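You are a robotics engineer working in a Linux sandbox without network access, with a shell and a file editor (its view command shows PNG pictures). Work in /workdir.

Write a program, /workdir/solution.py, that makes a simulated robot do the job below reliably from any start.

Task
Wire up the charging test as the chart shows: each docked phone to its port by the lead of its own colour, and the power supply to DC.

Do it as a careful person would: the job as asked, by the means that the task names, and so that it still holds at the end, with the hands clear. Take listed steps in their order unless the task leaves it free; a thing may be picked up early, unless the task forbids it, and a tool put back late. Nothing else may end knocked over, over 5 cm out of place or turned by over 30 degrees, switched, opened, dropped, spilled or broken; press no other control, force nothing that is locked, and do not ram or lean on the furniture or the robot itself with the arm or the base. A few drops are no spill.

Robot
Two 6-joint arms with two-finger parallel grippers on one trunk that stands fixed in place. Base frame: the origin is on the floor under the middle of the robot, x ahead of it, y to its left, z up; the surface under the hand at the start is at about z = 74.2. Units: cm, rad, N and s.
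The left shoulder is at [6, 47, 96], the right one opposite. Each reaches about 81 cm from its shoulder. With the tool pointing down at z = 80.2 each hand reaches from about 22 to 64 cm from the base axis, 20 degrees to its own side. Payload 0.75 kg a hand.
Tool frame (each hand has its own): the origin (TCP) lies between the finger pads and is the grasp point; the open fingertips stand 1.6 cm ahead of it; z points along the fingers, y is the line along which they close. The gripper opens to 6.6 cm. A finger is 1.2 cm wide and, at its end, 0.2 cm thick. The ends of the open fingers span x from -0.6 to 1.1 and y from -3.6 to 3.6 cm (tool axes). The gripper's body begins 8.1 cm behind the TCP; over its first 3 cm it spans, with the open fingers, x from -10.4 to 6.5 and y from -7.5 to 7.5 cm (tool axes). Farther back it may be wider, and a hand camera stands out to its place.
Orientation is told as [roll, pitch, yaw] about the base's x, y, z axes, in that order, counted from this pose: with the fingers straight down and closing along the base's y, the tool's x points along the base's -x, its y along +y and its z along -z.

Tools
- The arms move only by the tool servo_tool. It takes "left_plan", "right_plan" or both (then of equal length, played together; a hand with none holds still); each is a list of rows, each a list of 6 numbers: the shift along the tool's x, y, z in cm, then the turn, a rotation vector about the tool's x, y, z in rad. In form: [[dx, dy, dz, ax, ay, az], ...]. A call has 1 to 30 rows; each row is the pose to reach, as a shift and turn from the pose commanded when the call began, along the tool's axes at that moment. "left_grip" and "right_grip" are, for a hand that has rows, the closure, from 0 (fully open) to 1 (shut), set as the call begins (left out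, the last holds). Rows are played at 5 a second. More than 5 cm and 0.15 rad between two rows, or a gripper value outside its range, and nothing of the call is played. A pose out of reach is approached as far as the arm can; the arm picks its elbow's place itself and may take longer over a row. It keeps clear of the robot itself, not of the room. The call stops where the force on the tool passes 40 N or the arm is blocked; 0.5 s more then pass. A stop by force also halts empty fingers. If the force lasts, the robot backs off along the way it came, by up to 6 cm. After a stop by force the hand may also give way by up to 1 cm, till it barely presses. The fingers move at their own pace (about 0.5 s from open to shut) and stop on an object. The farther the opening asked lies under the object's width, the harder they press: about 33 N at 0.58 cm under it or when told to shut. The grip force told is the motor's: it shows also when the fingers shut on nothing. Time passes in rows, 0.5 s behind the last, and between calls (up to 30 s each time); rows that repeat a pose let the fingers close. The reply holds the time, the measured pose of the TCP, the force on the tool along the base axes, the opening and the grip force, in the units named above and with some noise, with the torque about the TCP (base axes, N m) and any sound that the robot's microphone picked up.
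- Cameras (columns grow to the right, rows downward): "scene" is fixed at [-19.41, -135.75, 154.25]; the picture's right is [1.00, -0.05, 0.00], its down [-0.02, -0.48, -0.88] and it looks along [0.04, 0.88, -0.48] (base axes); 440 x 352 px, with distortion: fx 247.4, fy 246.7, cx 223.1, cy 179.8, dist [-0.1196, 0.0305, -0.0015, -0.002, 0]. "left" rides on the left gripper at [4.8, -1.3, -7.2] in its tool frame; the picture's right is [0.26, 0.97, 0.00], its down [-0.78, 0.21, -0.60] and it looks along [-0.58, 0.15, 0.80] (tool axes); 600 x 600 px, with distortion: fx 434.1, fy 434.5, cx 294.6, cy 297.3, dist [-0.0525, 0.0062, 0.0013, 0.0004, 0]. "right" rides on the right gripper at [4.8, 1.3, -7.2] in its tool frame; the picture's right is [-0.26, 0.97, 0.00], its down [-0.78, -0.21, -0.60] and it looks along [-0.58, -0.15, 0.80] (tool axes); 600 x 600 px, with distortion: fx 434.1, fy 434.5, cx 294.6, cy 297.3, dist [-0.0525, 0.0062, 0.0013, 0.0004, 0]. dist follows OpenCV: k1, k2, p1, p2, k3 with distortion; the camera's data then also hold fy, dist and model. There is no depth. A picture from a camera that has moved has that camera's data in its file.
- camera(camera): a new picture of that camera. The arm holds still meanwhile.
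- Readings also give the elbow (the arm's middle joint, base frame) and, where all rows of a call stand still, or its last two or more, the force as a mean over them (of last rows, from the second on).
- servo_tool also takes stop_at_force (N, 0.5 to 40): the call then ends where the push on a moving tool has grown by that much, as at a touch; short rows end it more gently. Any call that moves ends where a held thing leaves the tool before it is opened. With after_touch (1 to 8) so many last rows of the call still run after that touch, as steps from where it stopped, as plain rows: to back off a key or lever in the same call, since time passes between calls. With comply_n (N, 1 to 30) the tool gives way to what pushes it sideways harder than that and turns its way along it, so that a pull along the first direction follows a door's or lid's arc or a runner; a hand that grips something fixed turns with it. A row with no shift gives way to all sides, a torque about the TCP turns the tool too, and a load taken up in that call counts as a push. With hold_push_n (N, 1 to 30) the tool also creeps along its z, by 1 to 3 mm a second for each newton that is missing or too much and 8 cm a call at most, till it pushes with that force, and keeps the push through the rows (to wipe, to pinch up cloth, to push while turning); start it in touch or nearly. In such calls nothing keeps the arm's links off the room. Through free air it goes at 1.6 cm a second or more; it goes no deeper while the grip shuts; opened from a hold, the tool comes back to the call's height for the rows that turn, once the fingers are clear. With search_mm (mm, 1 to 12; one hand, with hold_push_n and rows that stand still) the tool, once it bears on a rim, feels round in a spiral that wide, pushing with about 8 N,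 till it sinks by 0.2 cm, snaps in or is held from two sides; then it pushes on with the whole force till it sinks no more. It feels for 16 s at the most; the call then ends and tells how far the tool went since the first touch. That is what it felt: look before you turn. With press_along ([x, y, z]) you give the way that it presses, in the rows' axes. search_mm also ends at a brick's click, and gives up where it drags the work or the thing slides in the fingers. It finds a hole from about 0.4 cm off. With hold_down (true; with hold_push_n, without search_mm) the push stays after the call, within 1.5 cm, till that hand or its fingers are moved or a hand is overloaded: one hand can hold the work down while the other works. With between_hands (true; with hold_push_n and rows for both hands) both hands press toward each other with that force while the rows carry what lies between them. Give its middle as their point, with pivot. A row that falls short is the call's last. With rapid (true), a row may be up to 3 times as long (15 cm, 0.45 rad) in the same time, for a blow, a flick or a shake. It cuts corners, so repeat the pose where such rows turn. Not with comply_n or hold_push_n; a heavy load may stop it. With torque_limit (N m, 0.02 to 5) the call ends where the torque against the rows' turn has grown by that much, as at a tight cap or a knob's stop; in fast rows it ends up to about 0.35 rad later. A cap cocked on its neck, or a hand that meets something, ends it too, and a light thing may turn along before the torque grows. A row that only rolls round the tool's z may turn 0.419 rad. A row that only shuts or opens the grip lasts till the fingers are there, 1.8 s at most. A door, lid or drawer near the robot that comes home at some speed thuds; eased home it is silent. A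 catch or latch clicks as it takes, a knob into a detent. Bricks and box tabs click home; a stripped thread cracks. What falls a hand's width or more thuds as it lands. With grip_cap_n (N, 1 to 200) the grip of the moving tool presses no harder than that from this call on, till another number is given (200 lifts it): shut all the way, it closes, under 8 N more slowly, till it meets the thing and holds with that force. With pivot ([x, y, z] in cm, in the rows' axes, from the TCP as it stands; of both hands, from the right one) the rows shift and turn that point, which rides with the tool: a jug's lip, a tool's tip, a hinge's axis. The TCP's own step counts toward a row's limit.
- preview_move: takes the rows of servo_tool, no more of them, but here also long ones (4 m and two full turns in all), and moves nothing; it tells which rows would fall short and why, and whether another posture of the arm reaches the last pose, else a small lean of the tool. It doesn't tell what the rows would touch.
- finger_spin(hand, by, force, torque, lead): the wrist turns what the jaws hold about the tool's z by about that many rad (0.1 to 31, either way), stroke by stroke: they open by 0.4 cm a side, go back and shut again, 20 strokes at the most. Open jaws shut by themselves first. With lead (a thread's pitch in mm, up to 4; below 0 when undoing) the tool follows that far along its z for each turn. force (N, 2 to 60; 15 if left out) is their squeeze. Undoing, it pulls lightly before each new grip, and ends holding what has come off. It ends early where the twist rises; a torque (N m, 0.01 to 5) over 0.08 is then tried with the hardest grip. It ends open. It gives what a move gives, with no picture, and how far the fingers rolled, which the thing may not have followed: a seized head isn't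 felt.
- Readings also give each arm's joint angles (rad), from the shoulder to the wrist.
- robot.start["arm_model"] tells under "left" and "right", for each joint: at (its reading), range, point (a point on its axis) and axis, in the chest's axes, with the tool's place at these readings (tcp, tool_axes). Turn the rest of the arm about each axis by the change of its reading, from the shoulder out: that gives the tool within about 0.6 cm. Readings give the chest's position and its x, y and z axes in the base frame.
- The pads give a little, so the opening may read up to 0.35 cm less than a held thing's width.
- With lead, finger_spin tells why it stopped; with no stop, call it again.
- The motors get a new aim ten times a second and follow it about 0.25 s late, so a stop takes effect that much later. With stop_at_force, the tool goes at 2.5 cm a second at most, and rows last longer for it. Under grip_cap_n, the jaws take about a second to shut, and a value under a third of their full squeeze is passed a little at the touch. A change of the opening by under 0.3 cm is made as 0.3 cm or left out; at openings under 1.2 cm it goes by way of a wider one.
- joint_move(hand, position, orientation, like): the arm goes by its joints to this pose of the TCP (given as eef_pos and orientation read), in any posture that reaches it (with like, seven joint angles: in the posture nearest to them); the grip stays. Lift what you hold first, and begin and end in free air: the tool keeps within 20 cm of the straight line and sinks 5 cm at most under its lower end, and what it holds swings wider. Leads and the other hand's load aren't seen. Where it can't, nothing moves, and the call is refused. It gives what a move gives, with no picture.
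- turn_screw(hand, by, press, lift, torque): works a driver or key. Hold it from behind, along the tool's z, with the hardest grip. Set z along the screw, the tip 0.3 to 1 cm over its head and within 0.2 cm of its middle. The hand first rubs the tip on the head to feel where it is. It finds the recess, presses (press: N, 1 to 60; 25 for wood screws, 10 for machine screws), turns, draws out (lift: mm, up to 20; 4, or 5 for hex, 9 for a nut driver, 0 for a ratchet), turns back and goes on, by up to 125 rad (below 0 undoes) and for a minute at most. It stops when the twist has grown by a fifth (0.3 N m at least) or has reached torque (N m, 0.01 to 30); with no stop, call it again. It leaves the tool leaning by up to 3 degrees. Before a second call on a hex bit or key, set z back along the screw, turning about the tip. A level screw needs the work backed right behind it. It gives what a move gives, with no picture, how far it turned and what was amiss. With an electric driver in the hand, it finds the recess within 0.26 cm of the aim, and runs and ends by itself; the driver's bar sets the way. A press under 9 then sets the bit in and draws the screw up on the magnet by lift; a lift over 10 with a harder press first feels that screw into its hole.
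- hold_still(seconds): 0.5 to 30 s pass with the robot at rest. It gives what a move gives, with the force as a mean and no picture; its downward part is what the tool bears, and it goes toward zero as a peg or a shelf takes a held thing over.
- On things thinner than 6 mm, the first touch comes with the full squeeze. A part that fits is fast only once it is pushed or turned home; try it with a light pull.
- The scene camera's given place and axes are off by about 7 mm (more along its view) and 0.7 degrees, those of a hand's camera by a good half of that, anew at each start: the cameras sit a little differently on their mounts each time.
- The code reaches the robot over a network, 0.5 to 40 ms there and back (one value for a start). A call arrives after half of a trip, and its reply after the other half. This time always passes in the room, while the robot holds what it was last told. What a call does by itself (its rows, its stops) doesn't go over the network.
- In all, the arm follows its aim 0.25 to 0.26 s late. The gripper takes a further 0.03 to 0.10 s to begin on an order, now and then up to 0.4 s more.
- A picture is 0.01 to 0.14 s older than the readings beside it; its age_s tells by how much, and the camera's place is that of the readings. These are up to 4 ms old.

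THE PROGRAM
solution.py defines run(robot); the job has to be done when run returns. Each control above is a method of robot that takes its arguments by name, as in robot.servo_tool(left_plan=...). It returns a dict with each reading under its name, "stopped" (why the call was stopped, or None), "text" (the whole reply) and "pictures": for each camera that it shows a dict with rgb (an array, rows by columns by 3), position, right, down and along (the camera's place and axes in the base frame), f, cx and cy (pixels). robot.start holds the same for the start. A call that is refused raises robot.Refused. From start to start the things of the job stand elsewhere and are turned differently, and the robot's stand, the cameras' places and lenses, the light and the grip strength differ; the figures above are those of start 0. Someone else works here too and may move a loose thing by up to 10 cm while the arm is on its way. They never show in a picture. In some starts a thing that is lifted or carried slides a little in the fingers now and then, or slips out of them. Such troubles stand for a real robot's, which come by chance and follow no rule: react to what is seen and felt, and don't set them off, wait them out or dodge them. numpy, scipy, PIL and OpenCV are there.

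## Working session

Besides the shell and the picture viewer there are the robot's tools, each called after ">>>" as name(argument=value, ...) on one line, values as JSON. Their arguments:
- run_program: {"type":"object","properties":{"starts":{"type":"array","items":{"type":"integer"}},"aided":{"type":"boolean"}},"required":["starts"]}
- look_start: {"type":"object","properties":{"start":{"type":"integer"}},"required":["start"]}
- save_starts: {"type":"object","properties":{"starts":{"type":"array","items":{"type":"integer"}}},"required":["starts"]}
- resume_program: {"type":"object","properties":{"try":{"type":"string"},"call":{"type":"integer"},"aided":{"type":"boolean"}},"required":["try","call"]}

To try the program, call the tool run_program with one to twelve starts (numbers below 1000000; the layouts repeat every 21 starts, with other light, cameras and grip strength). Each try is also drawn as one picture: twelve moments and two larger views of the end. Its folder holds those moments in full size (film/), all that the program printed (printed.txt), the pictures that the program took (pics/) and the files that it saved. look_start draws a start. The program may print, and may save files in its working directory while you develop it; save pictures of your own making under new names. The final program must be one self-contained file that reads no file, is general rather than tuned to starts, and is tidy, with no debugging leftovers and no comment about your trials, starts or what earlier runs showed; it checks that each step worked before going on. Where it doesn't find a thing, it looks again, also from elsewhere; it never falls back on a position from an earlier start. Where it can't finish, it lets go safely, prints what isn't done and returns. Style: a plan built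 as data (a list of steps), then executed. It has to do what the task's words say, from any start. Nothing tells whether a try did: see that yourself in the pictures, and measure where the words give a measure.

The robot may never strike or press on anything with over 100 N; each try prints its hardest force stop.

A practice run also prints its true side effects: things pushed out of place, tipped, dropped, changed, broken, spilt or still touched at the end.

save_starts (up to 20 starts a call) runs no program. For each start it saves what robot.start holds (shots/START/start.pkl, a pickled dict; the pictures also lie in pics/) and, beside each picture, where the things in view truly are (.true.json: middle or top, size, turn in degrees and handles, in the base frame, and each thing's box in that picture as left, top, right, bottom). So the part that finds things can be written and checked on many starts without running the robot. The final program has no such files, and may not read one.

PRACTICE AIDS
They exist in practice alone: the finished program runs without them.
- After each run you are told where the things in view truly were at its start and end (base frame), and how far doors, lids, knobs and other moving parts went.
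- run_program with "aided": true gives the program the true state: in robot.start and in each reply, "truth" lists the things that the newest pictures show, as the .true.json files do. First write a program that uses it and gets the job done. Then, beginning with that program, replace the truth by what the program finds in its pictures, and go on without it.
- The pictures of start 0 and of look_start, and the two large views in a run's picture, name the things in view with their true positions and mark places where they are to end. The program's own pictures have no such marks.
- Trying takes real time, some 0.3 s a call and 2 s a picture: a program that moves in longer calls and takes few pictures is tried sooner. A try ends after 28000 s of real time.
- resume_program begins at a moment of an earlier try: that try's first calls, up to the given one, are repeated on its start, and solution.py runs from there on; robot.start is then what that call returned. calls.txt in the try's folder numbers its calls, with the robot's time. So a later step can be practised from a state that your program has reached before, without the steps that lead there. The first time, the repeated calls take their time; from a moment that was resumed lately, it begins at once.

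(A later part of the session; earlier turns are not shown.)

```bash
cd /workdir && cat dev/src/3_shapes.py dev/src/4_arm.py
```

```text
# ------------------------------------------------------ the rig and the fingers

DOCKS = (23.5, 14.5, -14.5, -23.5)
PORTS = {"1": 7.0, "2": 3.5, "3": 0.0, "4": -3.5, "DC": -7.0}
OUTLET = -33.5
DOCK_SOCKET_Z, PORT_Z, OUTLET_Z = 3.4, 3.14, 3.18
CHARGER = ((0.05, -9.1, 0), (10.75, 9.1, 6.17))
SUPPLY = ((0.03, -37.55, 0), (16.0, -29.43, 10.93))
DOCK_BEDS = [((1.3, 10, 0), (15.3, 28, 3.8)), ((1.3, -28, 0), (15.3, -10, 3.8))]
PHONE_ENDS = [((0, 10, 3.0), (1.5, 28, 3.8)), ((0, -28, 3.0), (1.5, -10, 3.8))]
DOCK_POSTS = [((-0.47, y + side * 3.5 - 1, 0), (1.3, y + side * 3.5 + 1, 3.7)) for y in DOCKS for side in (1, -1)]
RIG_BOXES = np.array([CHARGER, SUPPLY] + DOCK_BEDS + PHONE_ENDS + DOCK_POSTS, float)


def oblong(x, y, z, half_wide, half_high, kind, samples, bright=1):
    """The four sides of an upright rectangle that faces the robot."""
    wide, high = half_wide - 0.24 * half_high, 0.76 * half_high
    lines = []
    for s in (1, -1):
        lines.append(((x, y - wide, z + s * half_high), (x, y + wide, z + s * half_high), -s * bright * Z, kind, samples))
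        lines.append(((x, y + s * half_wide, z - high), (x, y + s * half_wide, z + high), -s * bright * Y, kind, 4))
    return lines


def ring(x, y, z, radius, kind):
    lines = []
    for angle in np.arange(16) * np.pi / 8:
        out = np.array([0, np.cos(angle), np.sin(angle)])
        middle, along = np.array([x, y, z]) + radius * out, 0.01 * np.cross(X, out)
        lines.append((middle - along, middle + along, out, kind, 1))
    return lines


def dock_edges(y):
    lines = oblong(0, y, DOCK_SOCKET_Z, 0.511, 0.217, RIDGE, 6)
    lines.append(((0, y - 2.2, 3.08), (0, y + 2.2, 3.08), Z, EITHER, 4))
    lines.append(((14.13, y - 3, 4.15), (14.13, y + 3, 4.15), X, STEP, 5))
    for s in (1, -1):
        inner, outer, front = y + s * 2.5, y + s * 4.5, -0.47
        lines += [((front, inner + s * 0.1, 0.05), (front, outer - s * 0.1, 0.05), Z, STEP, 4),
                  ((front, inner + s * 0.1, 3.71), (front, outer - s * 0.1, 3.71), Z, EITHER, 3),
                  ((front, inner, 0.2), (front, inner, 3.5), s * Y, EITHER, 6),
                  ((1.5, y + s * 3.444, 4.15), (13.6, y + s * 3.444, 4.15), s * Y, STEP, 9)]
        if y + s * 9 not in DOCKS:
            lines.append(((front, outer, 0.2), (front, outer, 3.5), Y, EITHER, 6))
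        elif s > 0:
            lines += [((front, outer, 0.2), (front, outer, 3.5), Y, GROOVE, 6),
                      ((1.5, outer, 4.15), (14.1, outer, 4.15), Y, GROOVE, 6)]
    return lines


def rig_edges():
    lines = [line for y in DOCKS for line in dock_edges(y)]
    (front, right, _), (back, left, top) = CHARGER
    for name, y in PORTS.items():
        round_port = name == "DC"
        lines += ring(front, y, PORT_Z, 0.35, RIDGE) if round_port else oblong(front, y, PORT_Z, 0.698, 0.317, RIDGE, 7)
    lines += [((front, right + 0.3, 0.11), (front, left - 0.3, 0.11), -Z, STEP, 20),
              ((front, right + 0.3, top), (front, left - 0.3, top), Z, STEP, 12),
              ((back, right + 0.3, top), (back, left - 0.3, top), Z, STEP, 14)]
    lines += [((front + 0.5, y, top), (back - 0.5, y, top), np.sign(y) * Y, STEP, 6) for y in (left, right)]
    (front, right, _), (_, left, top) = SUPPLY
    lines += ring(front, OUTLET, OUTLET_Z, 0.304, STEP) + oblong(front, OUTLET, 8.795, 3.336, 1.305, STEP, 8, -1)
    lines += [((front, right + 0.3, 0.21), (front, left - 0.3, 0.21), Z, STEP, 10),
              ((front, right + 0.3, top), (front, left - 0.3, top), Z, EITHER, 8)]
    lines += [((front, y, 0.3), (front, y, top - 0.3), Y, EITHER, 12) for y in (left, right)]
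    return Edges(lines, RIG_BOXES)


RIG = rig_edges()
FINGER = {"tip": ((-0.1, -0.009, 1.621), (0.85, 0.004, 1.647)),
          "front": ((-0.155, -0.02, 1.6), (-2.116, 0.51, -4.0)),
          "outer": ((0.829, 0.139, 1.6), (1.577, 1.622, -2.0))}


def finger_line(name, side, width, parts=(0, 1)):
    """Two points on one edge of one finger, in tool axes."""
    start, end = (np.array(FINGER[name]) + Y * width / 2) * [1, side, 1]
    return np.array([start + part * (end - start) for part in parts])


def finger_edges(width):
    lines = []
    for s in (1, -1):
        lines += [(*finger_line("tip", s, width, (0.25, 0.9)), 0.3 * Z - s * Y, STEP, 5),
                  (*finger_line("front", s, width, (0.04, 0.65)), -0.2 * X - s * Y, STEP, 16),
                  (*finger_line("outer", s, width, (0.04, 0.6)), X + 0.5 * s * Y, STEP, 12)]
    return Edges(lines, masked=False)


def mask_fingers(view, tool, width, margin, sides=(1, -1)):
    """Marks the pixels that the fingers cover; tool is the tool's pose in camera axes."""
    covered = np.zeros(view.clear.shape, np.uint8)
    for side in sides:
        front, outer = (view.pixels(apply(tool, finger_line(name, side, width))) for name in ("front", "outer"))
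        tip = view.pixels(apply(tool, finger_line("tip", side, width)))
        far = [line[0] + 3000 * unit(line[1] - line[0]) for line in (front, outer)]
        cv2.fillConvexPoly(covered, cv2.convexHull(np.int32(np.round([front[0], outer[0], *tip, *far]))), 1)
    view.clear = np.float32(cv2.distanceTransform(1 - covered, cv2.DIST_L2, 3) > margin)


def rig_patches():
    """Points on and before the rig, with how coloured and how dark each looks."""
    groups = [(grid([2, 7, 12], [y + d for y in DOCKS for d in (-2.2, 0, 2.2)], [3.8]), 1, 0),
              (grid([2, 7, 12], [-27.6, -19.5, -18.5, -10.5, 10.5, 18.5, 19.5, 27.6], [4.1]), -1, -1),
              (grid([-0.5], [y + d for y in DOCKS for d in (-3.5, 3.5)], [1.8]), -1, -1),
              (grid([1, 5, 9.5], np.linspace(-8, 8, 6), [6.1]), -0.5, 1),
              (grid([0], np.linspace(-8, 8, 6), [1.5]), -0.5, 1),
              (grid([-3], np.linspace(-27, 27, 19), [0]), -0.5, -0.5),
              (grid([17], np.linspace(-26, 26, 19), [4]), -0.5, -1)]
    points = np.vstack([group[0] for group in groups])
    return points, np.vstack([np.tile(group[1:], (len(group[0]), 1)) for group in groups])


def search_rig(view, guess, cov):
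    """Coarse pose of the rig in camera axes, by its coloured, light and dark patches."""
    points, looks = rig_patches()
    light = cv2.GaussianBlur(view.light, (0, 0), 2)
    usual = np.median(light[view.clear > 0])
    coloured = view.coloured()
    dark = ramp(light, usual - 0.15, usual - 0.45) * (1 - coloured)
    image = np.dstack([(2 * cv2.GaussianBlur(part, (0, 0), 2) - 0.7) * view.clear for part in (coloured, dark)])
    return search(view, points, lambda pixels: (sample(image, pixels) * looks).sum((1, 2)), guess, cov, 6000)


# ------------------------------------------------------------------- the arms

OPEN_WIDTH = 6.6
PARK = np.array([30.0, 42.0, 100.0])
CLEAR_SIGHT = unit([-0.3, 0, 0.95])
JOINT_STIFFNESS = np.array([74, 400, 290, 50, 110, 8.0]) * 100


class Chain:
    """One arm's kinematics, from the robot's own model."""

    def __init__(self, model, chest):
        self.moving = [i for i, axis in enumerate(model["axis"]) if np.linalg.norm(axis) > 0.5]
        self.zero = np.array(model["at"])[self.moving]
        self.limits = np.array(model["range"])[self.moving]
        self.axes = unit(np.array(model["axis"])[self.moving]) @ chest[:3, :3].T
        self.points = apply(chest, np.array(model["point"])[self.moving])
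        self.tool = chest @ frame(model["tcp"], Rotation.from_matrix(np.array(model["tool_axes"]).T).as_matrix())
        self.shoulder = self.points[1]
        self.wrist = apply(inv(self.tool), self.points[4])
        self.upper, self.lower = np.linalg.norm(np.diff(self.points[[1, 2, 4]], axis=0), axis=1)
        farthest = frame(turn=self.axes[1] * (self.limits[1, 1] - self.zero[1]))
        self.most_lean = np.arccos(unit(apply(farthest, self.points[2] - self.shoulder))[2])

    def forward(self, joints):
        """The tool's pose, and its shift and turn for each joint's turn."""
        turn, shift, axes, points = np.eye(3), np.zeros(3), [], []
        for axis, point, angle in zip(self.axes, self.points, joints - self.zero):
            axes.append(turn @ axis)
            points.append(turn @ point + shift)
            link = cv2.Rodrigues(axis * angle)[0]
            shift, turn = shift + turn @ (point - link @ point), turn @ link
        pose = frame(shift, turn) @ self.tool
        return pose, np.vstack([np.cross(axes, pose[:3, 3] - points).T, np.transpose(axes)])

    def inverse(self, goal, joints):
        for _ in range(40):
            pose, jacobian = self.forward(joints)
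            error = np.r_[goal[:3, 3] - pose[:3, 3], twist(goal @ inv(pose))[3:]]
            if np.abs(error).max() < 1e-5:
                break
            step = np.linalg.lstsq(jacobian, error, rcond=None)[0]
            joints = joints + step * min(1, 0.3 / np.abs(step).max())
        return joints

    def leeway(self, poses, offsets):
        """For tool poses: how much farther the arm could reach, and how far its wrist is from locking."""
        away = (poses @ np.r_[self.wrist, 1])[..., :3] - self.shoulder
        out, up, lean = np.hypot(away[..., 0], away[..., 1]), away[..., 2], self.most_lean + offsets[1]
        slack = self.lower - np.hypot(out - self.upper * np.sin(lean), up - self.upper * np.cos(lean))
        far = np.hypot(out, up)
        corner = (self.lower ** 2 + far ** 2 - self.upper ** 2) / (2 * self.lower * far)
        slope = np.arctan2(up, out) - np.arccos(np.minimum(corner, 1))
        ahead = unit(away * [1, 1, 0])
        aside, closing, fingers = np.cross(Z, ahead), poses[..., :3, 1], poses[..., :3, 2]
        bend = np.sin(slope) * (fingers * ahead).sum(-1) - np.cos(slope) * fingers[..., 2] - max(offsets[4], 0)
        sideways = np.abs((fingers * aside).sum(-1))
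        roll = np.arccos(np.clip((closing * aside).sum(-1), -1, 1)) + np.arctan2(sideways, bend)
        return slack, np.minimum(bend + 3.5 * sideways ** 2 - 0.17, 2.9 - roll)

    def angles(self, pose):
        """Roll, pitch and yaw, the yaw within half a turn of the way the arm points."""
        angles, away = tool_angles(pose), apply(pose, self.wrist) - self.shoulder
        bearing = np.arctan2(away[1], away[0])
        angles[2] = bearing + wrap(angles[2] - bearing)
        return angles


class Arm:
    """One arm with its camera. Its poses are in rig axes, and as true as the calibration is."""

    def __init__(self, robot, name):
        start = robot.start
        self.robot, self.name, self.side = robot, name, 1 if name == "left" else -1
        chest = frame(start["chest position"], Rotation.from_matrix(np.array(start["chest axes"]).T).as_matrix())
        self.chain = Chain(start["arm_model"][name], chest)
        self.snapped = False
        self.read(start)
        self.aim = self.joints
        self.told_mount = inv(self.chain.forward(self.joints)[0]) @ View(start["pictures"][name]).told
        self.errors = np.zeros(12)
        self.base = np.eye(4)
        self.parked = False

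    def read(self, reply):
        pose = tool_pose(reply[self.name + "_eef_pos"], reply[self.name + "_orientation"])
        self.joints = self.chain.inverse(pose, np.array(reply[self.name + "_joint angles"])[self.chain.moving])
        self.width = reply[self.name + "_width"]
        self.snapped |= "snap" in str(reply.get("heard", ""))

    @property
    def mount(self):
        return self.told_mount @ untwist(self.errors[6:])

    @property
    def pose(self):
        return self.pose_at(self.joints)

    @property
    def aimed(self):
        return self.pose_at(self.aim)

    @property
    def astray(self):
        """Whether the hand, in free air, is farther from its aim than soft joints explain."""
        miss = twist(inv(self.aimed) @ self.pose)
        return np.linalg.norm(miss[:3]) > 4 or np.linalg.norm(miss[3:]) > 0.2

    def pose_at(self, joints):
        return self.base @ self.chain.forward(joints + self.errors[:6])[0]

    def joints_for(self, pose, near):
        return self.chain.inverse(inv(self.base) @ pose, near + self.errors[:6]) - self.errors[:6]

    def leeway(self, poses):
        return self.chain.leeway(inv(self.base) @ poses, self.errors)

    def slack(self, pose):
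        return self.leeway(pose)[0]

    def strain(self, poses, beyond=np.inf):
        """How awkward poses are for the arm, by its reach and its wrist; this much more if beyond either."""
        slack, ease = self.leeway(poses)
        cost = 0.5 * np.maximum(2.2 - slack, 0) - 0.01 * np.minimum(slack, 15) + 2.5 * np.maximum(0.28 - ease, 0)
        return cost + np.where((slack > 0.35) & (ease > 0), 0, beyond)

    def feasible(self, place, angles):
        """The tool at this place and these angles of the base, drawn within reach and tilted less if need be."""
        for pitch in np.r_[np.arange(angles[1], 0, 0.01), max(angles[1], 0)]:
            pose = self.base @ tool_pose(place, (angles[0], pitch, angles[2]))
            slack, ease = self.leeway(pose)
            if ease > -0.04:
                break
        inward = unit(apply(self.base, self.chain.shoulder) - apply(pose, self.chain.wrist))
        return shifted(pose, max(0.2 - slack, 0) * inward)

    def vantage(self, target, distance, tilt):
        """The tool's pose from which the camera has this point in clear sight."""
        pose = tool_pose(target, (0, -tilt, 0))
        return pose @ frame(-self.mount[:3, 3] - distance * CLEAR_SIGHT)

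    def give(self, force, point):
        """How far the soft joints give way while the tool puts this force on this point."""
        jacobian = self.chain.forward(self.joints + self.errors[:6])[1]
        wrench = np.array([force, np.cross(point - self.pose[:3, 3], force)]) @ self.base[:3, :3]
        return jacobian.T @ wrench.ravel() / JOINT_STIFFNESS

    def order(self, control, **arguments):
        try:
            reply = control(**arguments)
        except self.robot.Refused as refusal:
            raise Trouble(f"a move was refused: {refusal}") from refusal
        self.read(reply)
        return reply

    def play(self, path, opening=None):
        """Moves through these joint postures, one a row. Tells whether it ran to the end."""
        grip = {} if opening is None else {self.name + "_grip": float(np.clip(1 - opening / OPEN_WIDTH, 0, 1))}
        self.parked = False
        for first in range(0, len(path), 30):
            part = path[first:first + 30]
            origin = inv(self.chain.forward(self.aim)[0])
            rows = [twist(origin @ self.chain.forward(joints)[0]).tolist() for joints in part]
            if self.order(self.robot.servo_tool, **{self.name + "_plan": rows}, **grip)["stopped"]:
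                self.aim = self.joints
                return False
            self.aim = self.chain.inverse(self.chain.forward(part[-1])[0], self.joints)
        return True

    def between(self, start, end, shift, turn):
        """Postures from one to another, with the tool at most this shift and turn apart."""
        change = twist(inv(self.pose_at(start)) @ self.pose_at(end))
        parts = np.linalg.norm(change[:3]) / shift, np.linalg.norm(change[3:]) / turn, np.abs(end - start).max() / 0.3
        return list(np.linspace(start, end, int(max(parts)) + 2)[1:])

    def glide(self, joints, rest=1):
        """Moves the aim to this posture nearby, all joints together."""
        return self.play(self.between(self.aim, joints, 2, 0.08) + [joints] * rest)

    def correct(self, goal):
        """Makes up for how far the soft joints have come to rest from this pose."""
        self.glide(self.aim + self.joints_for(goal, self.joints) - self.joints)

    def move(self, *poses, pace=3.5, rest=1, opening=None):
        """Moves the tool along straight lines through these poses, at pace cm a row."""
        path = [self.aim]
        ends = [inv(self.base) @ pose for pose in (self.aimed, *poses)]
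        ends = [np.r_[end[:3, 3], self.chain.angles(end)] for end in ends]
        for start, end in zip(ends, ends[1:]):
            change = end - start
            count = int(max(np.linalg.norm(change[:3]) / pace, np.linalg.norm(change[3:]) / 0.11)) + 1
            for stop in np.linspace(start, end, count + 1)[1:]:
                path += self.between(path[-1], self.joints_for(self.feasible(stop[:3], stop[3:]), path[-1]), 4.8, 0.13)
        if not self.play(path[1:] + [path[-1]] * rest, opening):
            raise Trouble(f"the {self.name} arm was stopped on its way")

    def nudge(self, by, pace=1.0):
        self.move(shifted(self.aimed, by), pace=pace, rest=0)

    def travel(self, goal, height=12.0, **options):
        """Goes to a pose by way of at least this height."""
        over = [shifted(pose, (height - pose[2, 3]) * Z) for pose in (self.aimed, goal) if pose[2, 3] < height]
        self.move(*over, goal, **options)

    def reset(self):
        """Takes the arm up and then by its joints to its aim, whatever posture it has got into."""
        goal, like = self.aim, np.zeros(7)
        pose, like[self.chain.moving], self.aim = self.chain.forward(goal)[0], goal, self.joints
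        self.nudge(max(14 - self.pose[2, 3], 0) * Z, pace=3)
        self.order(self.robot.joint_move, hand=self.name, position=pose[:3, 3].tolist(),
                   orientation=tool_angles(pose).tolist(), like=like.tolist())
        self.aim = self.joints

    def park(self):
        if not self.parked:
            self.travel(self.base @ tool_pose(PARK * [1, self.side, 1], (0, 0, 0)), 16, pace=4.5, opening=OPEN_WIDTH)
            self.parked = True

    def grip(self, opening):
        self.play([self.aim] * 4, opening)

    def view(self, picture=None):
        view = View(picture or self.robot.camera(camera=self.name)["pictures"][self.name])
        mask_fingers(view, inv(self.mount), self.width, 6)
        return view
```

```bash
cd /workdir && cat dev/src/6_plugs.py
```

```text
# ---------------------------------------------------------------------- plugs

@dataclass(frozen=True)
class Kind:
    """A plug's body by its half sizes and corner radius, and its metal tip's length and half width."""
    half: tuple
    radius: float
    tip: float
    blade: float


KINDS = {"slim": Kind((1.295, 0.638, 0.388), 0.24, 0.6, 0.42),
         "wide": Kind((1.345, 0.836, 0.436), 0.24, 0.9, 0.6),
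         "round": Kind((1.41, 0.56, 0.5), 0.2, 1.0, 0.27)}
SLEEVE = ((0.0, 0.345), (0.85, 0.25))
SURE, FAINT = 0.55, 0.3
ODD_STANCES = (22 * DEG, 0), (0, 90 * DEG), (0, 45 * DEG), (0, -45 * DEG)


def hull_samples(view, points, spacing):
    """Points along the outline of a convex cloud, their outward normals, and the outline."""
    pixels = np.float32(view.pixels(points))
    order = cv2.convexHull(pixels, returnPoints=False).ravel()
    order = np.r_[order, order[0]]
    run = np.r_[0, np.cumsum(np.linalg.norm(np.diff(pixels[order], axis=0), axis=1))]
    stops = np.linspace(0, run[-1], int(np.clip(run[-1] / spacing, 12, 120)), endpoint=False)
    samples = np.transpose([np.interp(stops, run, points[order, axis]) for axis in range(3)])
    sides = np.diff(pixels[order], axis=0)[np.minimum(np.searchsorted(run, stops, "right"), len(run) - 1) - 1]
    return samples, unit(sides)[:, ::-1] * [1, -1], pixels[order]


def depth_inside(outline, pixels):
    return np.array([cv2.pointPolygonTest(outline, (float(u), float(v)), True) for u, v in pixels])


class Plug:
    """One sort of plug: its colour, its kind, and the silhouette of its body and sleeve."""

    def __init__(self, colour, name):
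        self.colour, self.name = colour, name
        self.kind = kind = KINDS[name]
        self.key = colour if colour in HUES else "light"
        self.nose = frame((kind.half[0] + kind.tip) * X)
        round_off = unit(grid(*[[0, 0.2, 0.42, 0.68, 1]] * 3)[1:]) * kind.radius
        corner = np.unique(round_off.round(4), axis=0) + kind.half - kind.radius
        self.body = (grid(*[[1, -1]] * 3)[:, None] * corner).reshape(-1, 3)
        turns = np.arange(24) * np.pi / 12
        circle = np.c_[0 * turns, np.cos(turns), np.sin(turns)]
        self.sleeve = np.vstack([radius * circle - (kind.half[0] + back) * X for back, radius in SLEEVE])

    def __str__(self):
        return f"{self.colour} {self.name} plug"

    def fills(self, opening):
        """Whether fingers that read this opening hold it by its narrow sides."""
        return -0.25 < opening - 2 * self.kind.half[1] < 0.03

    def template(self, view, pose):
        """Weights that reward the silhouette and punish its surroundings, centred on the plug."""
        scale = view.focal[0] / pose[2, 3]
        reach = int(3.2 * scale)
        middle = view.pixels(pose[:3, 3]) - reach

        def filled(points):
            image = np.zeros((2 * reach + 1,) * 2, np.uint8)
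            corners = np.int32(16 * (view.pixels(apply(pose, points)) - middle))
            return cv2.fillConvexPoly(image, cv2.convexHull(corners), 1, shift=4)

        body, sleeve = filled(self.body[::5]), filled(self.sleeve)
        cable = filled(grid([-self.kind.half[0] - 0.6, -4], [-0.6, 0.6], [-0.2, 0.2]))
        away = cv2.distanceTransform(1 - (body | sleeve), cv2.DIST_L2, 3)
        around = (away > 0) & (away < 0.45 * scale) & (cable == 0)
        inside = body + 2.0 * (sleeve > body)
        return np.float32(inside / inside.sum() - around / around.sum())

    def shine(self, view, pose):
        """How much lighter the metal tip is than the ground on its lighter side."""
        along = self.kind.half[0] + self.kind.tip * np.array([0.5, 0.65, 0.8])
        points = grid(np.array([-1, 0, 1]) * (self.kind.blade + 0.25), along, [0.1])[:, [1, 0, 2]]
        left, tip, right = sample(view.light, view.pixels(apply(pose, points))).reshape(3, 3).mean(1)
        return tip - max(left, right)

    def shows(self, view, pose):
        """The share of its body, at this pose in rig axes, that has its colour in the view."""
        points = apply(pose, grid(np.linspace(-1, 1, 9), np.linspace(-0.35, 0.35, 5), [0.1]))
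        return view.at(lead_mask(view, self.colour), points).mean()

    def outline(self, view, pose):
        body, body_normals, body_line = hull_samples(view, apply(pose, self.body), 3)
        sleeve, sleeve_normals, sleeve_line = hull_samples(view, apply(pose, self.sleeve), 3)
        across = np.abs(sleeve_normals @ unit(np.diff(view.pixels(apply(pose, [-X, X])), axis=0)[0])) < 0.4
        points, normals = np.vstack([body, sleeve]), np.vstack([body_normals, sleeve_normals])
        seen = np.r_[depth_inside(sleeve_line, view.pixels(body)) < -3,
                     across & (depth_inside(body_line, view.pixels(sleeve)) < -3)]
        pixels = view.pixels(points)
        seen &= ((pixels > 4) & (pixels < view.size - 5)).all(1) & (sample(view.clear, pixels) > 0.5)
        return points[seen], normals[seen] * (-1 if self.key in HUES else 1), np.full(seen.sum(), STEP)


def refine(view, shape, guess, cov, wide=False):
    """A plug's pose in camera axes, its covariance, and the share of its outline that was found."""
    found = fit(view, shape, guess, cov, search_edges(view, shape, guess, cov) if wide else None)
    return found.pose, np.linalg.inv(0.3 * found.info + np.linalg.inv(cov)), found.support


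@dataclass
class Sighting:
    """A plug seen lying on the mat."""
    plug: Plug
    pose: np.ndarray
    score: float

    @property
    def place(self):
        return self.pose[:3, 3]

    @property
    def level(self):
        """The pose of the plug laid flat where it is."""
        return lying(self.plug, self.place, heading(self.pose))

    @property
    def stance(self):
        """The pose with any roll or slight pitch left out."""
        pitch = -np.arcsin(self.pose[2, 0])
        return frame(self.place, heading(self.pose) * Z) @ frame(turn=pitch * ramp(abs(pitch), 0.1, 0.2) * Y)


def find_again(view, seen, cov, doubt):
    """A plug in a close view, and its covariance in camera axes; doubt is how far off the sighting may be."""
    masked, guess = view.without_foreign(seen.plug.colour), inv(view.camera) @ seen.pose
    cov = cov + spread(guess, [doubt, doubt, 0.05, 0.04, 0.04, 0.06])
    fits = [refine(masked, seen.plug, guess, cov, wide=True)]
    if fits[0][2] < 0.65:
        fits.append(refine(masked, seen.plug, guess, cov + spread(guess, [0, 0, 0.15, 0.4, 0.2, 0.1]), wide=True))
    pose, found_cov, support = max(fits, key=lambda found: found[2])
    if support > 0.45:
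        return Sighting(seen.plug, view.camera @ pose, support), found_cov
    if seen.plug.shows(view, seen.pose) < 0.2:
        raise Trouble("it is not where it was seen")
    return seen, cov


def find_in_seat(view, plug, seat):
    """A plug at or somewhat before its seat, found by the outline of its rear half."""
    view, home = view.without_foreign(plug.colour), inv(view.camera) @ seat
    front = view.pixels(apply(home, grid([-0.3, 3], [-1.5, 1.5], [-0.5, 0.5])))
    cv2.fillConvexPoly(view.clear, cv2.convexHull(np.int32(front)), 0)
    cov = spread(home, [0.12, 0.08, 0.04, 0.03, 0.04, 0.04])
    fits = [refine(view, plug, home @ frame(-gap * X), cov) for gap in np.arange(0, plug.kind.tip + 0.1, 0.2)]
    pose, _, support = max(fits, key=lambda found: found[2])
    if support < SURE:
        loose = spread(home @ plug.nose, [0.3, 0.1, 0.1, 0.1, 0.15, 0.15])
        pose, _, support = refine(view, plug, home @ frame(-0.5 * X), loose, wide=True)
    return Sighting(plug, view.camera @ pose, support)


def lead_mask(view, colour, distance=None):
    """How surely each pixel belongs to a lead of this colour; black ones are told by their size."""
    if colour in HUES:
        return view.colour(colour)
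    light = cv2.GaussianBlur(view.light, (0, 0), 1)
    size = int(2.4 * view.focal[0] / (distance or view.camera[2, 3])) | 1
    coloured = view.coloured()
    ground = cv2.morphologyEx(light - cv2.dilate(coloured, np.ones((3, 3))), cv2.MORPH_CLOSE, np.ones((size, size)))
    return ramp(ground - light, 0.3, 0.5) * (1 - coloured)


def on_plane(view, pixels, height):
    """Where the pixels' rays meet a level plane, and how deep in the picture that is."""
    rays = view.rays(pixels) @ view.camera[:3, :3].T
    depth = (height - view.camera[2, 3]) / np.minimum(rays[..., 2], -1e-3)
    return view.camera[:3, 3] + depth[..., None] * rays, depth


def lying(plug, place, yaw, pitch=0.0, roll=0.0):
    turn = Rotation.from_euler("xyz", [roll, pitch, yaw]).as_matrix()
    return frame((place[0], place[1], np.abs(turn[2]) @ plug.kind.half), turn)


def find_plugs(view, plugs, boxes, hints=()):
    """The plugs of one colour that lie on the mat in this view, clear of the boxes, best first."""
    colour = plugs[0].colour
    pixels = grid(np.arange(view.size[1]), np.arange(view.size[0]))[:, ::-1].reshape(*view.clear.shape, 2)
    places, depth = on_plane(view, pixels, 0.45)
    scale = view.focal[0] / depth
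    usable = (view.clear > 0) & (depth < 50) & (places[..., 0] < 4) & (np.abs(places[..., 1]) < 62)
    if not usable.any():
        return []
    mask = lead_mask(view, colour, np.percentile(depth[usable], 10)) * view.clear
    unsure = np.maximum(1 - view.clear, view.coloured())
    evidence = np.pad(np.maximum(mask, 0.4 * unsure), 300, constant_values=0.4).astype(np.float32)
    thick = cv2.distanceTransform(np.uint8(mask > 0.5), cv2.DIST_L2, 5) / scale
    peaks = np.argwhere((thick >= cv2.dilate(thick, np.ones((7, 7)))) & (thick > 0.32) & (thick < 1.3) & usable)
    seeds = places[tuple(peaks[np.argsort(-thick[tuple(peaks.T)])].T)]
    seeds = [hint for hint in hints if view.at(np.float32(usable), hint) > 0.5] + list(
        seeds[~behind(boxes, view.camera[:3, 3], seeds)])
    view, tried, found = view.without_foreign(colour), [], []
    for place in seeds:
        if len(tried) < 14 and all(np.linalg.norm(place - other) > 1.2 for other in tried):
            tried.append(place)
            flat = [match_plug(view, plug, place, evidence) for plug in plugs]
            stances = ODD_STANCES if 0.15 < max(sighting.score for sighting in flat) < 0.8 else ()
            found += flat + [match_plug(view, plug, place, evidence, *stance) for plug in plugs for stance in stances]
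    best = []
    for sighting in sorted(found, key=lambda sighting: -sighting.score):
        if sighting.score > FAINT and all(np.linalg.norm(sighting.place - other.place) > 2 for other in best):
            best.append(sighting)
    return best


def match_plug(view, plug, place, evidence, pitch=0.0, roll=0.0):
    """The best pose near a place for this plug, pitched and rolled about so: first by its area, then by its outline."""
    def trial(yaw):
        pose = inv(view.camera) @ lying(plug, place, yaw, pitch, roll)
        template, slide = plug.template(view, pose), int(1.2 * view.focal[0] / pose[2, 3])
        middle = np.round(view.pixels(pose[:3, 3])).astype(int)
        (left, top), (right, bottom) = (middle + 300 + sign * (len(template) // 2 + slide) for sign in (-1, 1))
        scores = cv2.matchTemplate(evidence[top:bottom + 1, left:right + 1], template, cv2.TM_CCORR)
        _, score, _, at = cv2.minMaxLoc(scores)
        return score, yaw, tuple(middle + at - slide)

    coarse = max(trial(yaw) for yaw in np.arange(-180, 180, 20) * DEG)
    area, yaw, pixel = max(coarse, *(trial(coarse[1] + turn * DEG) for turn in (-7, 7)))
    height = lying(plug, place, 0, pitch, roll)[2, 3]
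    pose = lying(plug, on_plane(view, np.array(pixel), height)[0], yaw, pitch, roll)
    if area < 0.3:
        return Sighting(plug, pose, 0.0)
    guess = inv(view.camera) @ pose
    upright = inv(view.camera) @ frame(pose[:3, 3], yaw * Z)
    cov = spread(upright, [0.2, 0.2, 0.08, 0.25 if roll else 0.05, 0.13 if pitch else 0.05, 0.1])
    seen, _, support = refine(view, plug, guess, cov)
    tip = 0.85 if pitch or roll else 0.75 + 0.25 * ramp(plug.shine(view, seen), 0.03, 0.15)
    return Sighting(plug, view.camera @ seen, area * min(support / 0.7, 1.05) * tip)


def trace_lead(view, sighting):
    """Poses along the lead behind a lying plug, in the plug's axes, and how surely it shows at each."""
    plug, turns = sighting.plug, np.linspace(-0.2, 0.2, 9)
    mask = lead_mask(view, plug.colour) * view.clear
    evidence = cv2.GaussianBlur(np.maximum(mask, 0.3 * view.foreign(plug.colour)), (0, 0), 2)
    yaws, scores = np.zeros((1, 1)), np.zeros(1)
    for _ in range(20):
        turn = np.tile(turns, len(yaws))
        yaws = np.repeat(yaws, len(turns), axis=0)
        yaws = np.c_[yaws, yaws[:, -1] + turn]
        points = np.cumsum(-0.5 * np.dstack([np.cos(yaws), np.sin(yaws), 0 * yaws])[:, 1:], axis=1) - plug.kind.half[0] * X
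        ground = apply(sighting.level, points) * [1, 1, 0.6]
        scores = np.repeat(scores, len(turns)) + view.at(evidence, ground[:, -1]) - 5 * turn ** 2
        keep = np.argsort(-scores)[:400]
        yaws, scores = yaws[keep], scores[keep]
    spots = [frame(point, yaw * Z) for point, yaw in zip(points[keep[0]], yaws[0, 1:])]
    return spots, view.at(mask, ground[keep[0]])
```

```bash
cd /workdir && cat dev/src/8_ways.py
```

```text
# --------------------------------------------------------- ways to take a plug

FINGER_END = 1.647
CORD = 0.25
MAT_FRONT, MAT_SIDE = -25, 39
SLACK_LEAD, TAUT_LEAD = 20, 35
BODY_TILTS, BODY_SPOTS = (30, 36, 22, 41, 17, 12, 46, 3), (0.6, 0.9, 0.2, -0.2)
CORD_TILTS, CORD_ROLLS = (10, 0, 20, 32), (0, 22, -22)
GRIPPER = np.vstack([grid(np.linspace(-10.4, 6.5, 9), np.linspace(-7.5, 7.5, 9), [-8.1]),
                     grid([4, 6.5], [-3, 0, 3], [-5.5])])


def hand_points(opening):
    """Points on the tapered fingers and on the gripper's body, in tool axes."""
    back, along, out, side = grid(np.arange(0, 7, 0.6), np.linspace(0, 1, 5), [0, 0.5, 1], [1, -1]).T
    fingers = np.c_[along - 0.15 + back * (0.56 * along - 0.35),
                    side * (opening / 2 + out * (0.2 + 0.41 * back)),
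                    FINGER_END - back]
    return np.vstack([fingers, GRIPPER])


def meets(points, boxes):
    points = np.reshape(points, (-1, 1, 3))
    return ((points > boxes[:, 0] - 0.2) & (points < boxes[:, 1] + 0.2)).all(2).any()


@dataclass
class Grasp:
    """How a hand takes a plug.

    The spot, in the plug's axes, is where the fingers' front corners come. They close on
    something of this half width, from this gap, and draw it back by drag before lifting.
    """
    arm: Arm
    plug: Plug
    tilt: float
    spot: np.ndarray
    half: float
    gap: float
    drag: float = 0.0

    @property
    def by_body(self):
        return self.half > CORD

    @property
    def opening(self):
        return 2 * (self.half + self.gap)

    @property
    def tool(self):
        """The tool's pose in the plug's axes."""
        height = FINGER_END * np.cos(self.tilt) + 0.95 * np.sin(self.tilt) - self.plug.kind.half[2]
        return self.spot @ tool_pose((-1.6 * np.sin(self.tilt), 0, height), (0, -self.tilt, 0))

    def pose_of(self, sighting):
        """The plug's pose that this grasp goes by."""
        return sighting.stance if self.by_body else sighting.level

    def drawn(self, pose, part=1.0):
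        """The plug's pose after this part of the drag."""
        return shifted(pose, -part * self.drag * unit((pose @ self.spot)[:3, 0] * [1, 1, 0]))

    def strain(self, pose, boxes=RIG_BOXES):
        """How awkward it is to come down on the plug at this pose; endless if the hand would meet anything."""
        points = apply(pose @ self.tool, hand_points(self.opening))
        if points[-len(GRIPPER):, 2].min() < 0 or meets(points + np.arange(5)[:, None, None] * Z, boxes):
            return np.inf
        return self.arm.strain(pose @ self.tool)

    def plugging_strain(self, seat):
        return max(self.strain(shifted(seat, 0.15 * X)), self.arm.strain(shifted(seat, -3 * X) @ self.tool))


def body_holds(plug, gaps=(0.7, 0.35)):
    """Each (spot, half width, gap) for taking a plug by its body, with what speaks against it."""
    return [((frame(along * X), plug.kind.half[1], gap), abs(along - 0.6) + (0.7 - gap))
            for along in BODY_SPOTS for gap in gaps]


def clutter_in(view):
    """How surely each pixel shows a lead; what the fingers hide counts a little."""
    leads = np.maximum(view.coloured(), lead_mask(view, "black"))
    return np.where(view.clear > 0, leads, np.float32(0.07))


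class Surroundings:
    """What lies on and around a plug, as a view from above shows it."""

    def __init__(self, view, sighting):
        self.view, self.plug, self.pose = view, sighting.plug, sighting.level
        self.lead, self.lead_shows = trace_lead(view, sighting)
        to_camera = inv(view.camera) @ sighting.pose

        def filled(*clouds):
            image = np.zeros(view.clear.shape, np.uint8)
            for cloud in clouds:
                corners = np.int32(np.round(view.pixels(apply(to_camera, cloud))))
                cv2.fillConvexPoly(image, cv2.convexHull(corners), 1)
            return image > 0

        cord = [apply(spot, grid([-0.4, 0.4], [-0.35, 0.35], [-0.35, 0])) for spot in self.lead]
        tip = apply(self.plug.nose, grid([-1, 0.3], np.array([-1, 1]) * (self.plug.kind.blade + 0.2), [-0.4, 0.2]))
        own = filled(self.plug.body * 1.15, self.plug.sleeve * [1, 1.3, 1.3], tip, *cord)
        foreign = cv2.erode(view.foreign(self.plug.colour), np.ones((2, 2)))
        self.clutter = np.where(own, foreign, clutter_in(view))
        alike = lead_mask(view, self.plug.colour) * view.clear > 0.5
        touching = np.uint8(alike & ~own & filled(self.plug.body * [1.9, 1.8, 1.5]))
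        touching = cv2.findNonZero(cv2.erode(touching, np.ones((4, 4))))
        if touching is not None:
            cv2.fillConvexPoly(self.clutter, cv2.convexHull(touching), 1)

    def clutter_at(self, points):
        return self.view.at(self.clutter, apply(self.pose, points))

    def hindrance(self, spot, half, gap):
        """How much lies where the fingers would come down, and how much would be caught between them."""
        lengthwise, crosswise = np.linspace(-1.8, 0.2, 11), np.linspace(-1, 1, 17)
        weights = np.where(lengthwise > -1.1, 1, 0.3)

        def blocked(reach):
            points = apply(spot, grid(lengthwise, reach * crosswise, [0]))
            widths = 2 * reach * self.clutter_at(points).reshape(len(lengthwise), -1).mean(1)
            return weights * ramp(widths, 0.06, 0.4)

        wide, narrow = blocked(half + gap + 0.2), blocked(half)
        return 4 * wide.max() + 4 * wide.mean() + 4 * narrow.mean()

    def drag(self, spot, boxes):
        """How far the plug must be drawn back to come out from under what is over it, ahead of this spot."""
        nose = self.plug.nose[0, 3]
        line = [(x, 0, 0) for x in np.arange(-1.4, nose, 0.2)] + [pose[:3, 3] for pose in self.lead]
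        line = np.array([point for point in line if point[0] > spot[0, 3] - 0.5])
        points = line[:, None] + np.linspace(-1, 1, 9)[:, None] * (self.plug.kind.half[1] + 0.2) * Y
        if self.clutter_at(points).mean(1).max() < 0.2 and not meets(apply(self.pose, points) + 2.7 * Z, boxes):
            return 0.0
        return min(nose - spot[0, 3] + 2.5, max((self.pose @ spot)[0, 3] - MAT_FRONT, 2))

    def holds(self):
        """Each (spot, half width, gap) at which the plug can be taken, with what speaks against it."""
        holds = body_holds(self.plug)
        for index, roll in itertools.product(range(1, len(self.lead) - 2), CORD_ROLLS):
            cost = 1 + 0.1 * index + 0.08 * abs(roll) + 4 * (1 - self.lead_shows[index:index + 3].mean())
            holds.append(((self.lead[index] @ frame(turn=roll * DEG * X), CORD, 0.45), cost))
        return [(hold, cost + self.hindrance(*hold)) for hold, cost in holds]


def plugging_grasps(arms, plug, seat):
    """For each arm and tilt that allow it, the best grasp for putting the plug into its seat, and its cost."""
    found = []
    for arm, (rank, tilt) in itertools.product(arms, enumerate(BODY_TILTS)):
        grasps = [(Grasp(arm, plug, tilt * DEG, *hold), cost) for hold, cost in body_holds(plug, [0.7])]
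        costs = [cost + 0.3 * rank + grasp.plugging_strain(seat) for grasp, cost in grasps]
        if min(costs) < np.inf:
            found.append((grasps[np.argmin(costs)][0], min(costs)))
    return found


def choose_grasp(arms, sighting, seat, boxes, around=None, failed=(), detour=2.0):
    """The best grasp of a lying plug, and whether it also serves to plug it in; None if there is none."""
    plug = sighting.plug
    holds = around.holds() if around else body_holds(plug, [0.7])
    able = [grasp.arm for grasp, _ in plugging_grasps(arms, plug, seat)]
    options = []
    for (hold, cost), arm in itertools.product(holds, arms):
        for rank, tilt in enumerate(BODY_TILTS if hold[1] > CORD else CORD_TILTS):
            grasp = Grasp(arm, plug, tilt * DEG, *hold)
            own = cost + 0.3 * rank + sum(1.2 * (old.by_body == grasp.by_body) + 0.3 * (old.arm is arm)
                                          + 0.5 * np.allclose(old.spot, grasp.spot, atol=0.2) for old in failed)
            options.append((own + detour + 1.2 * (arm not in able), grasp, False))
            if grasp.by_body and arm in able:
                options.append((own, grasp, True))
    best, chosen = np.inf, None
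    for cost, grasp, direct in sorted(options, key=lambda option: option[0]):
        pose = grasp.pose_of(sighting)
        if cost - 0.3 < best and grasp.arm.strain(pose @ grasp.tool) < np.inf:
            grasp.drag = around.drag(grasp.spot, boxes) if around else 0.0
            parts = (0, 0.5, 1) if grasp.drag else (0,)
            cost += max(grasp.strain(grasp.drawn(pose, part), boxes) for part in parts)
            cost += grasp.plugging_strain(seat) if direct else 0
            if cost < best:
                best, chosen = cost, (grasp, direct)
    return chosen


def level_poses(places, yaws):
    poses = np.tile(np.eye(4), (len(places), 1, 1))
    poses[:, :3, :3], poses[:, :3, 3] = Rotation.from_rotvec(yaws[:, None] * Z).as_matrix(), places
    return poses


def prospects(arms, plug, seat, start):
    """Places on the mat, how the plug would head if brought to each, and how ill that suits plugging it in.

    Let go, a plug swings into line with its stiff lead.
    """
    places = grid(np.arange(-21, -8), np.arange(1 - MAT_SIDE, MAT_SIDE), [plug.kind.half[2]])
    away = places - apply(start, -15 * X)
    swung = np.arctan2(away[:, 1], away[:, 0])
    takers = plugging_grasps(arms, plug, seat)
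    if not takers:
        raise Hopeless("neither hand reaches the socket")
    ways = np.array([level_poses(places, swung + turn * DEG) for turn in (-20, 20)])
    strains = [taker.arm.strain(ways @ taker.tool, 1.0) + 0.25 * cost for taker, cost in takers]
    unfit = 1.2 * np.min(strains, axis=0).max(0) + 0.5 * np.maximum(np.abs(swung) - 1, 0)
    return places, swung, unfit + 0.15 * np.maximum(13 - np.linalg.norm(away, axis=1), 0)


def handover(arms, sighting, seat):
    """Where a plug will have to be set down on the way to its seat; None if one hand can do it all."""
    takers = plugging_grasps(arms, sighting.plug, seat)
    costs = np.array([(cost, taker.arm.strain(sighting.level @ taker.tool)) for taker, cost in takers])
    if not takers or costs.sum(1).min() < costs[:, 0].min() + 1.5:
        return None
    places, _, unfit = prospects(arms, sighting.plug, seat, sighting.level)
    return places[np.argmin(unfit + 0.04 * np.linalg.norm(places - sighting.place, axis=1))]


def resting_places(arms, grasp, seat, start, tethers):
    """The poses on the mat to which this grasp may best bring the plug, and what speaks against each.

    A tether is where the lead's other end is fast. Far from it, a looped lead twists the plug onto its edge.
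    """
    places, swung, unfit = prospects(arms, grasp.plug, seat, start)
    poses = level_poses(places, np.clip(swung, -75 * DEG, 75 * DEG))
    far = np.linalg.norm(places - start[:3, 3], axis=1)
    costs = unfit + 0.04 * far if grasp.by_body else 0.1 * unfit + 0.2 * far
    costs += 0.3 * grasp.arm.strain(poses @ grasp.tool)
    for tether in tethers:
        spans = np.linalg.norm(places - tether, axis=1)
        costs += 0.12 * np.maximum(spans - SLACK_LEAD, 0) + 2 * np.maximum(spans - TAUT_LEAD, 0)
    best = np.argsort(costs)[:130]
    return poses[best], costs[best]
```

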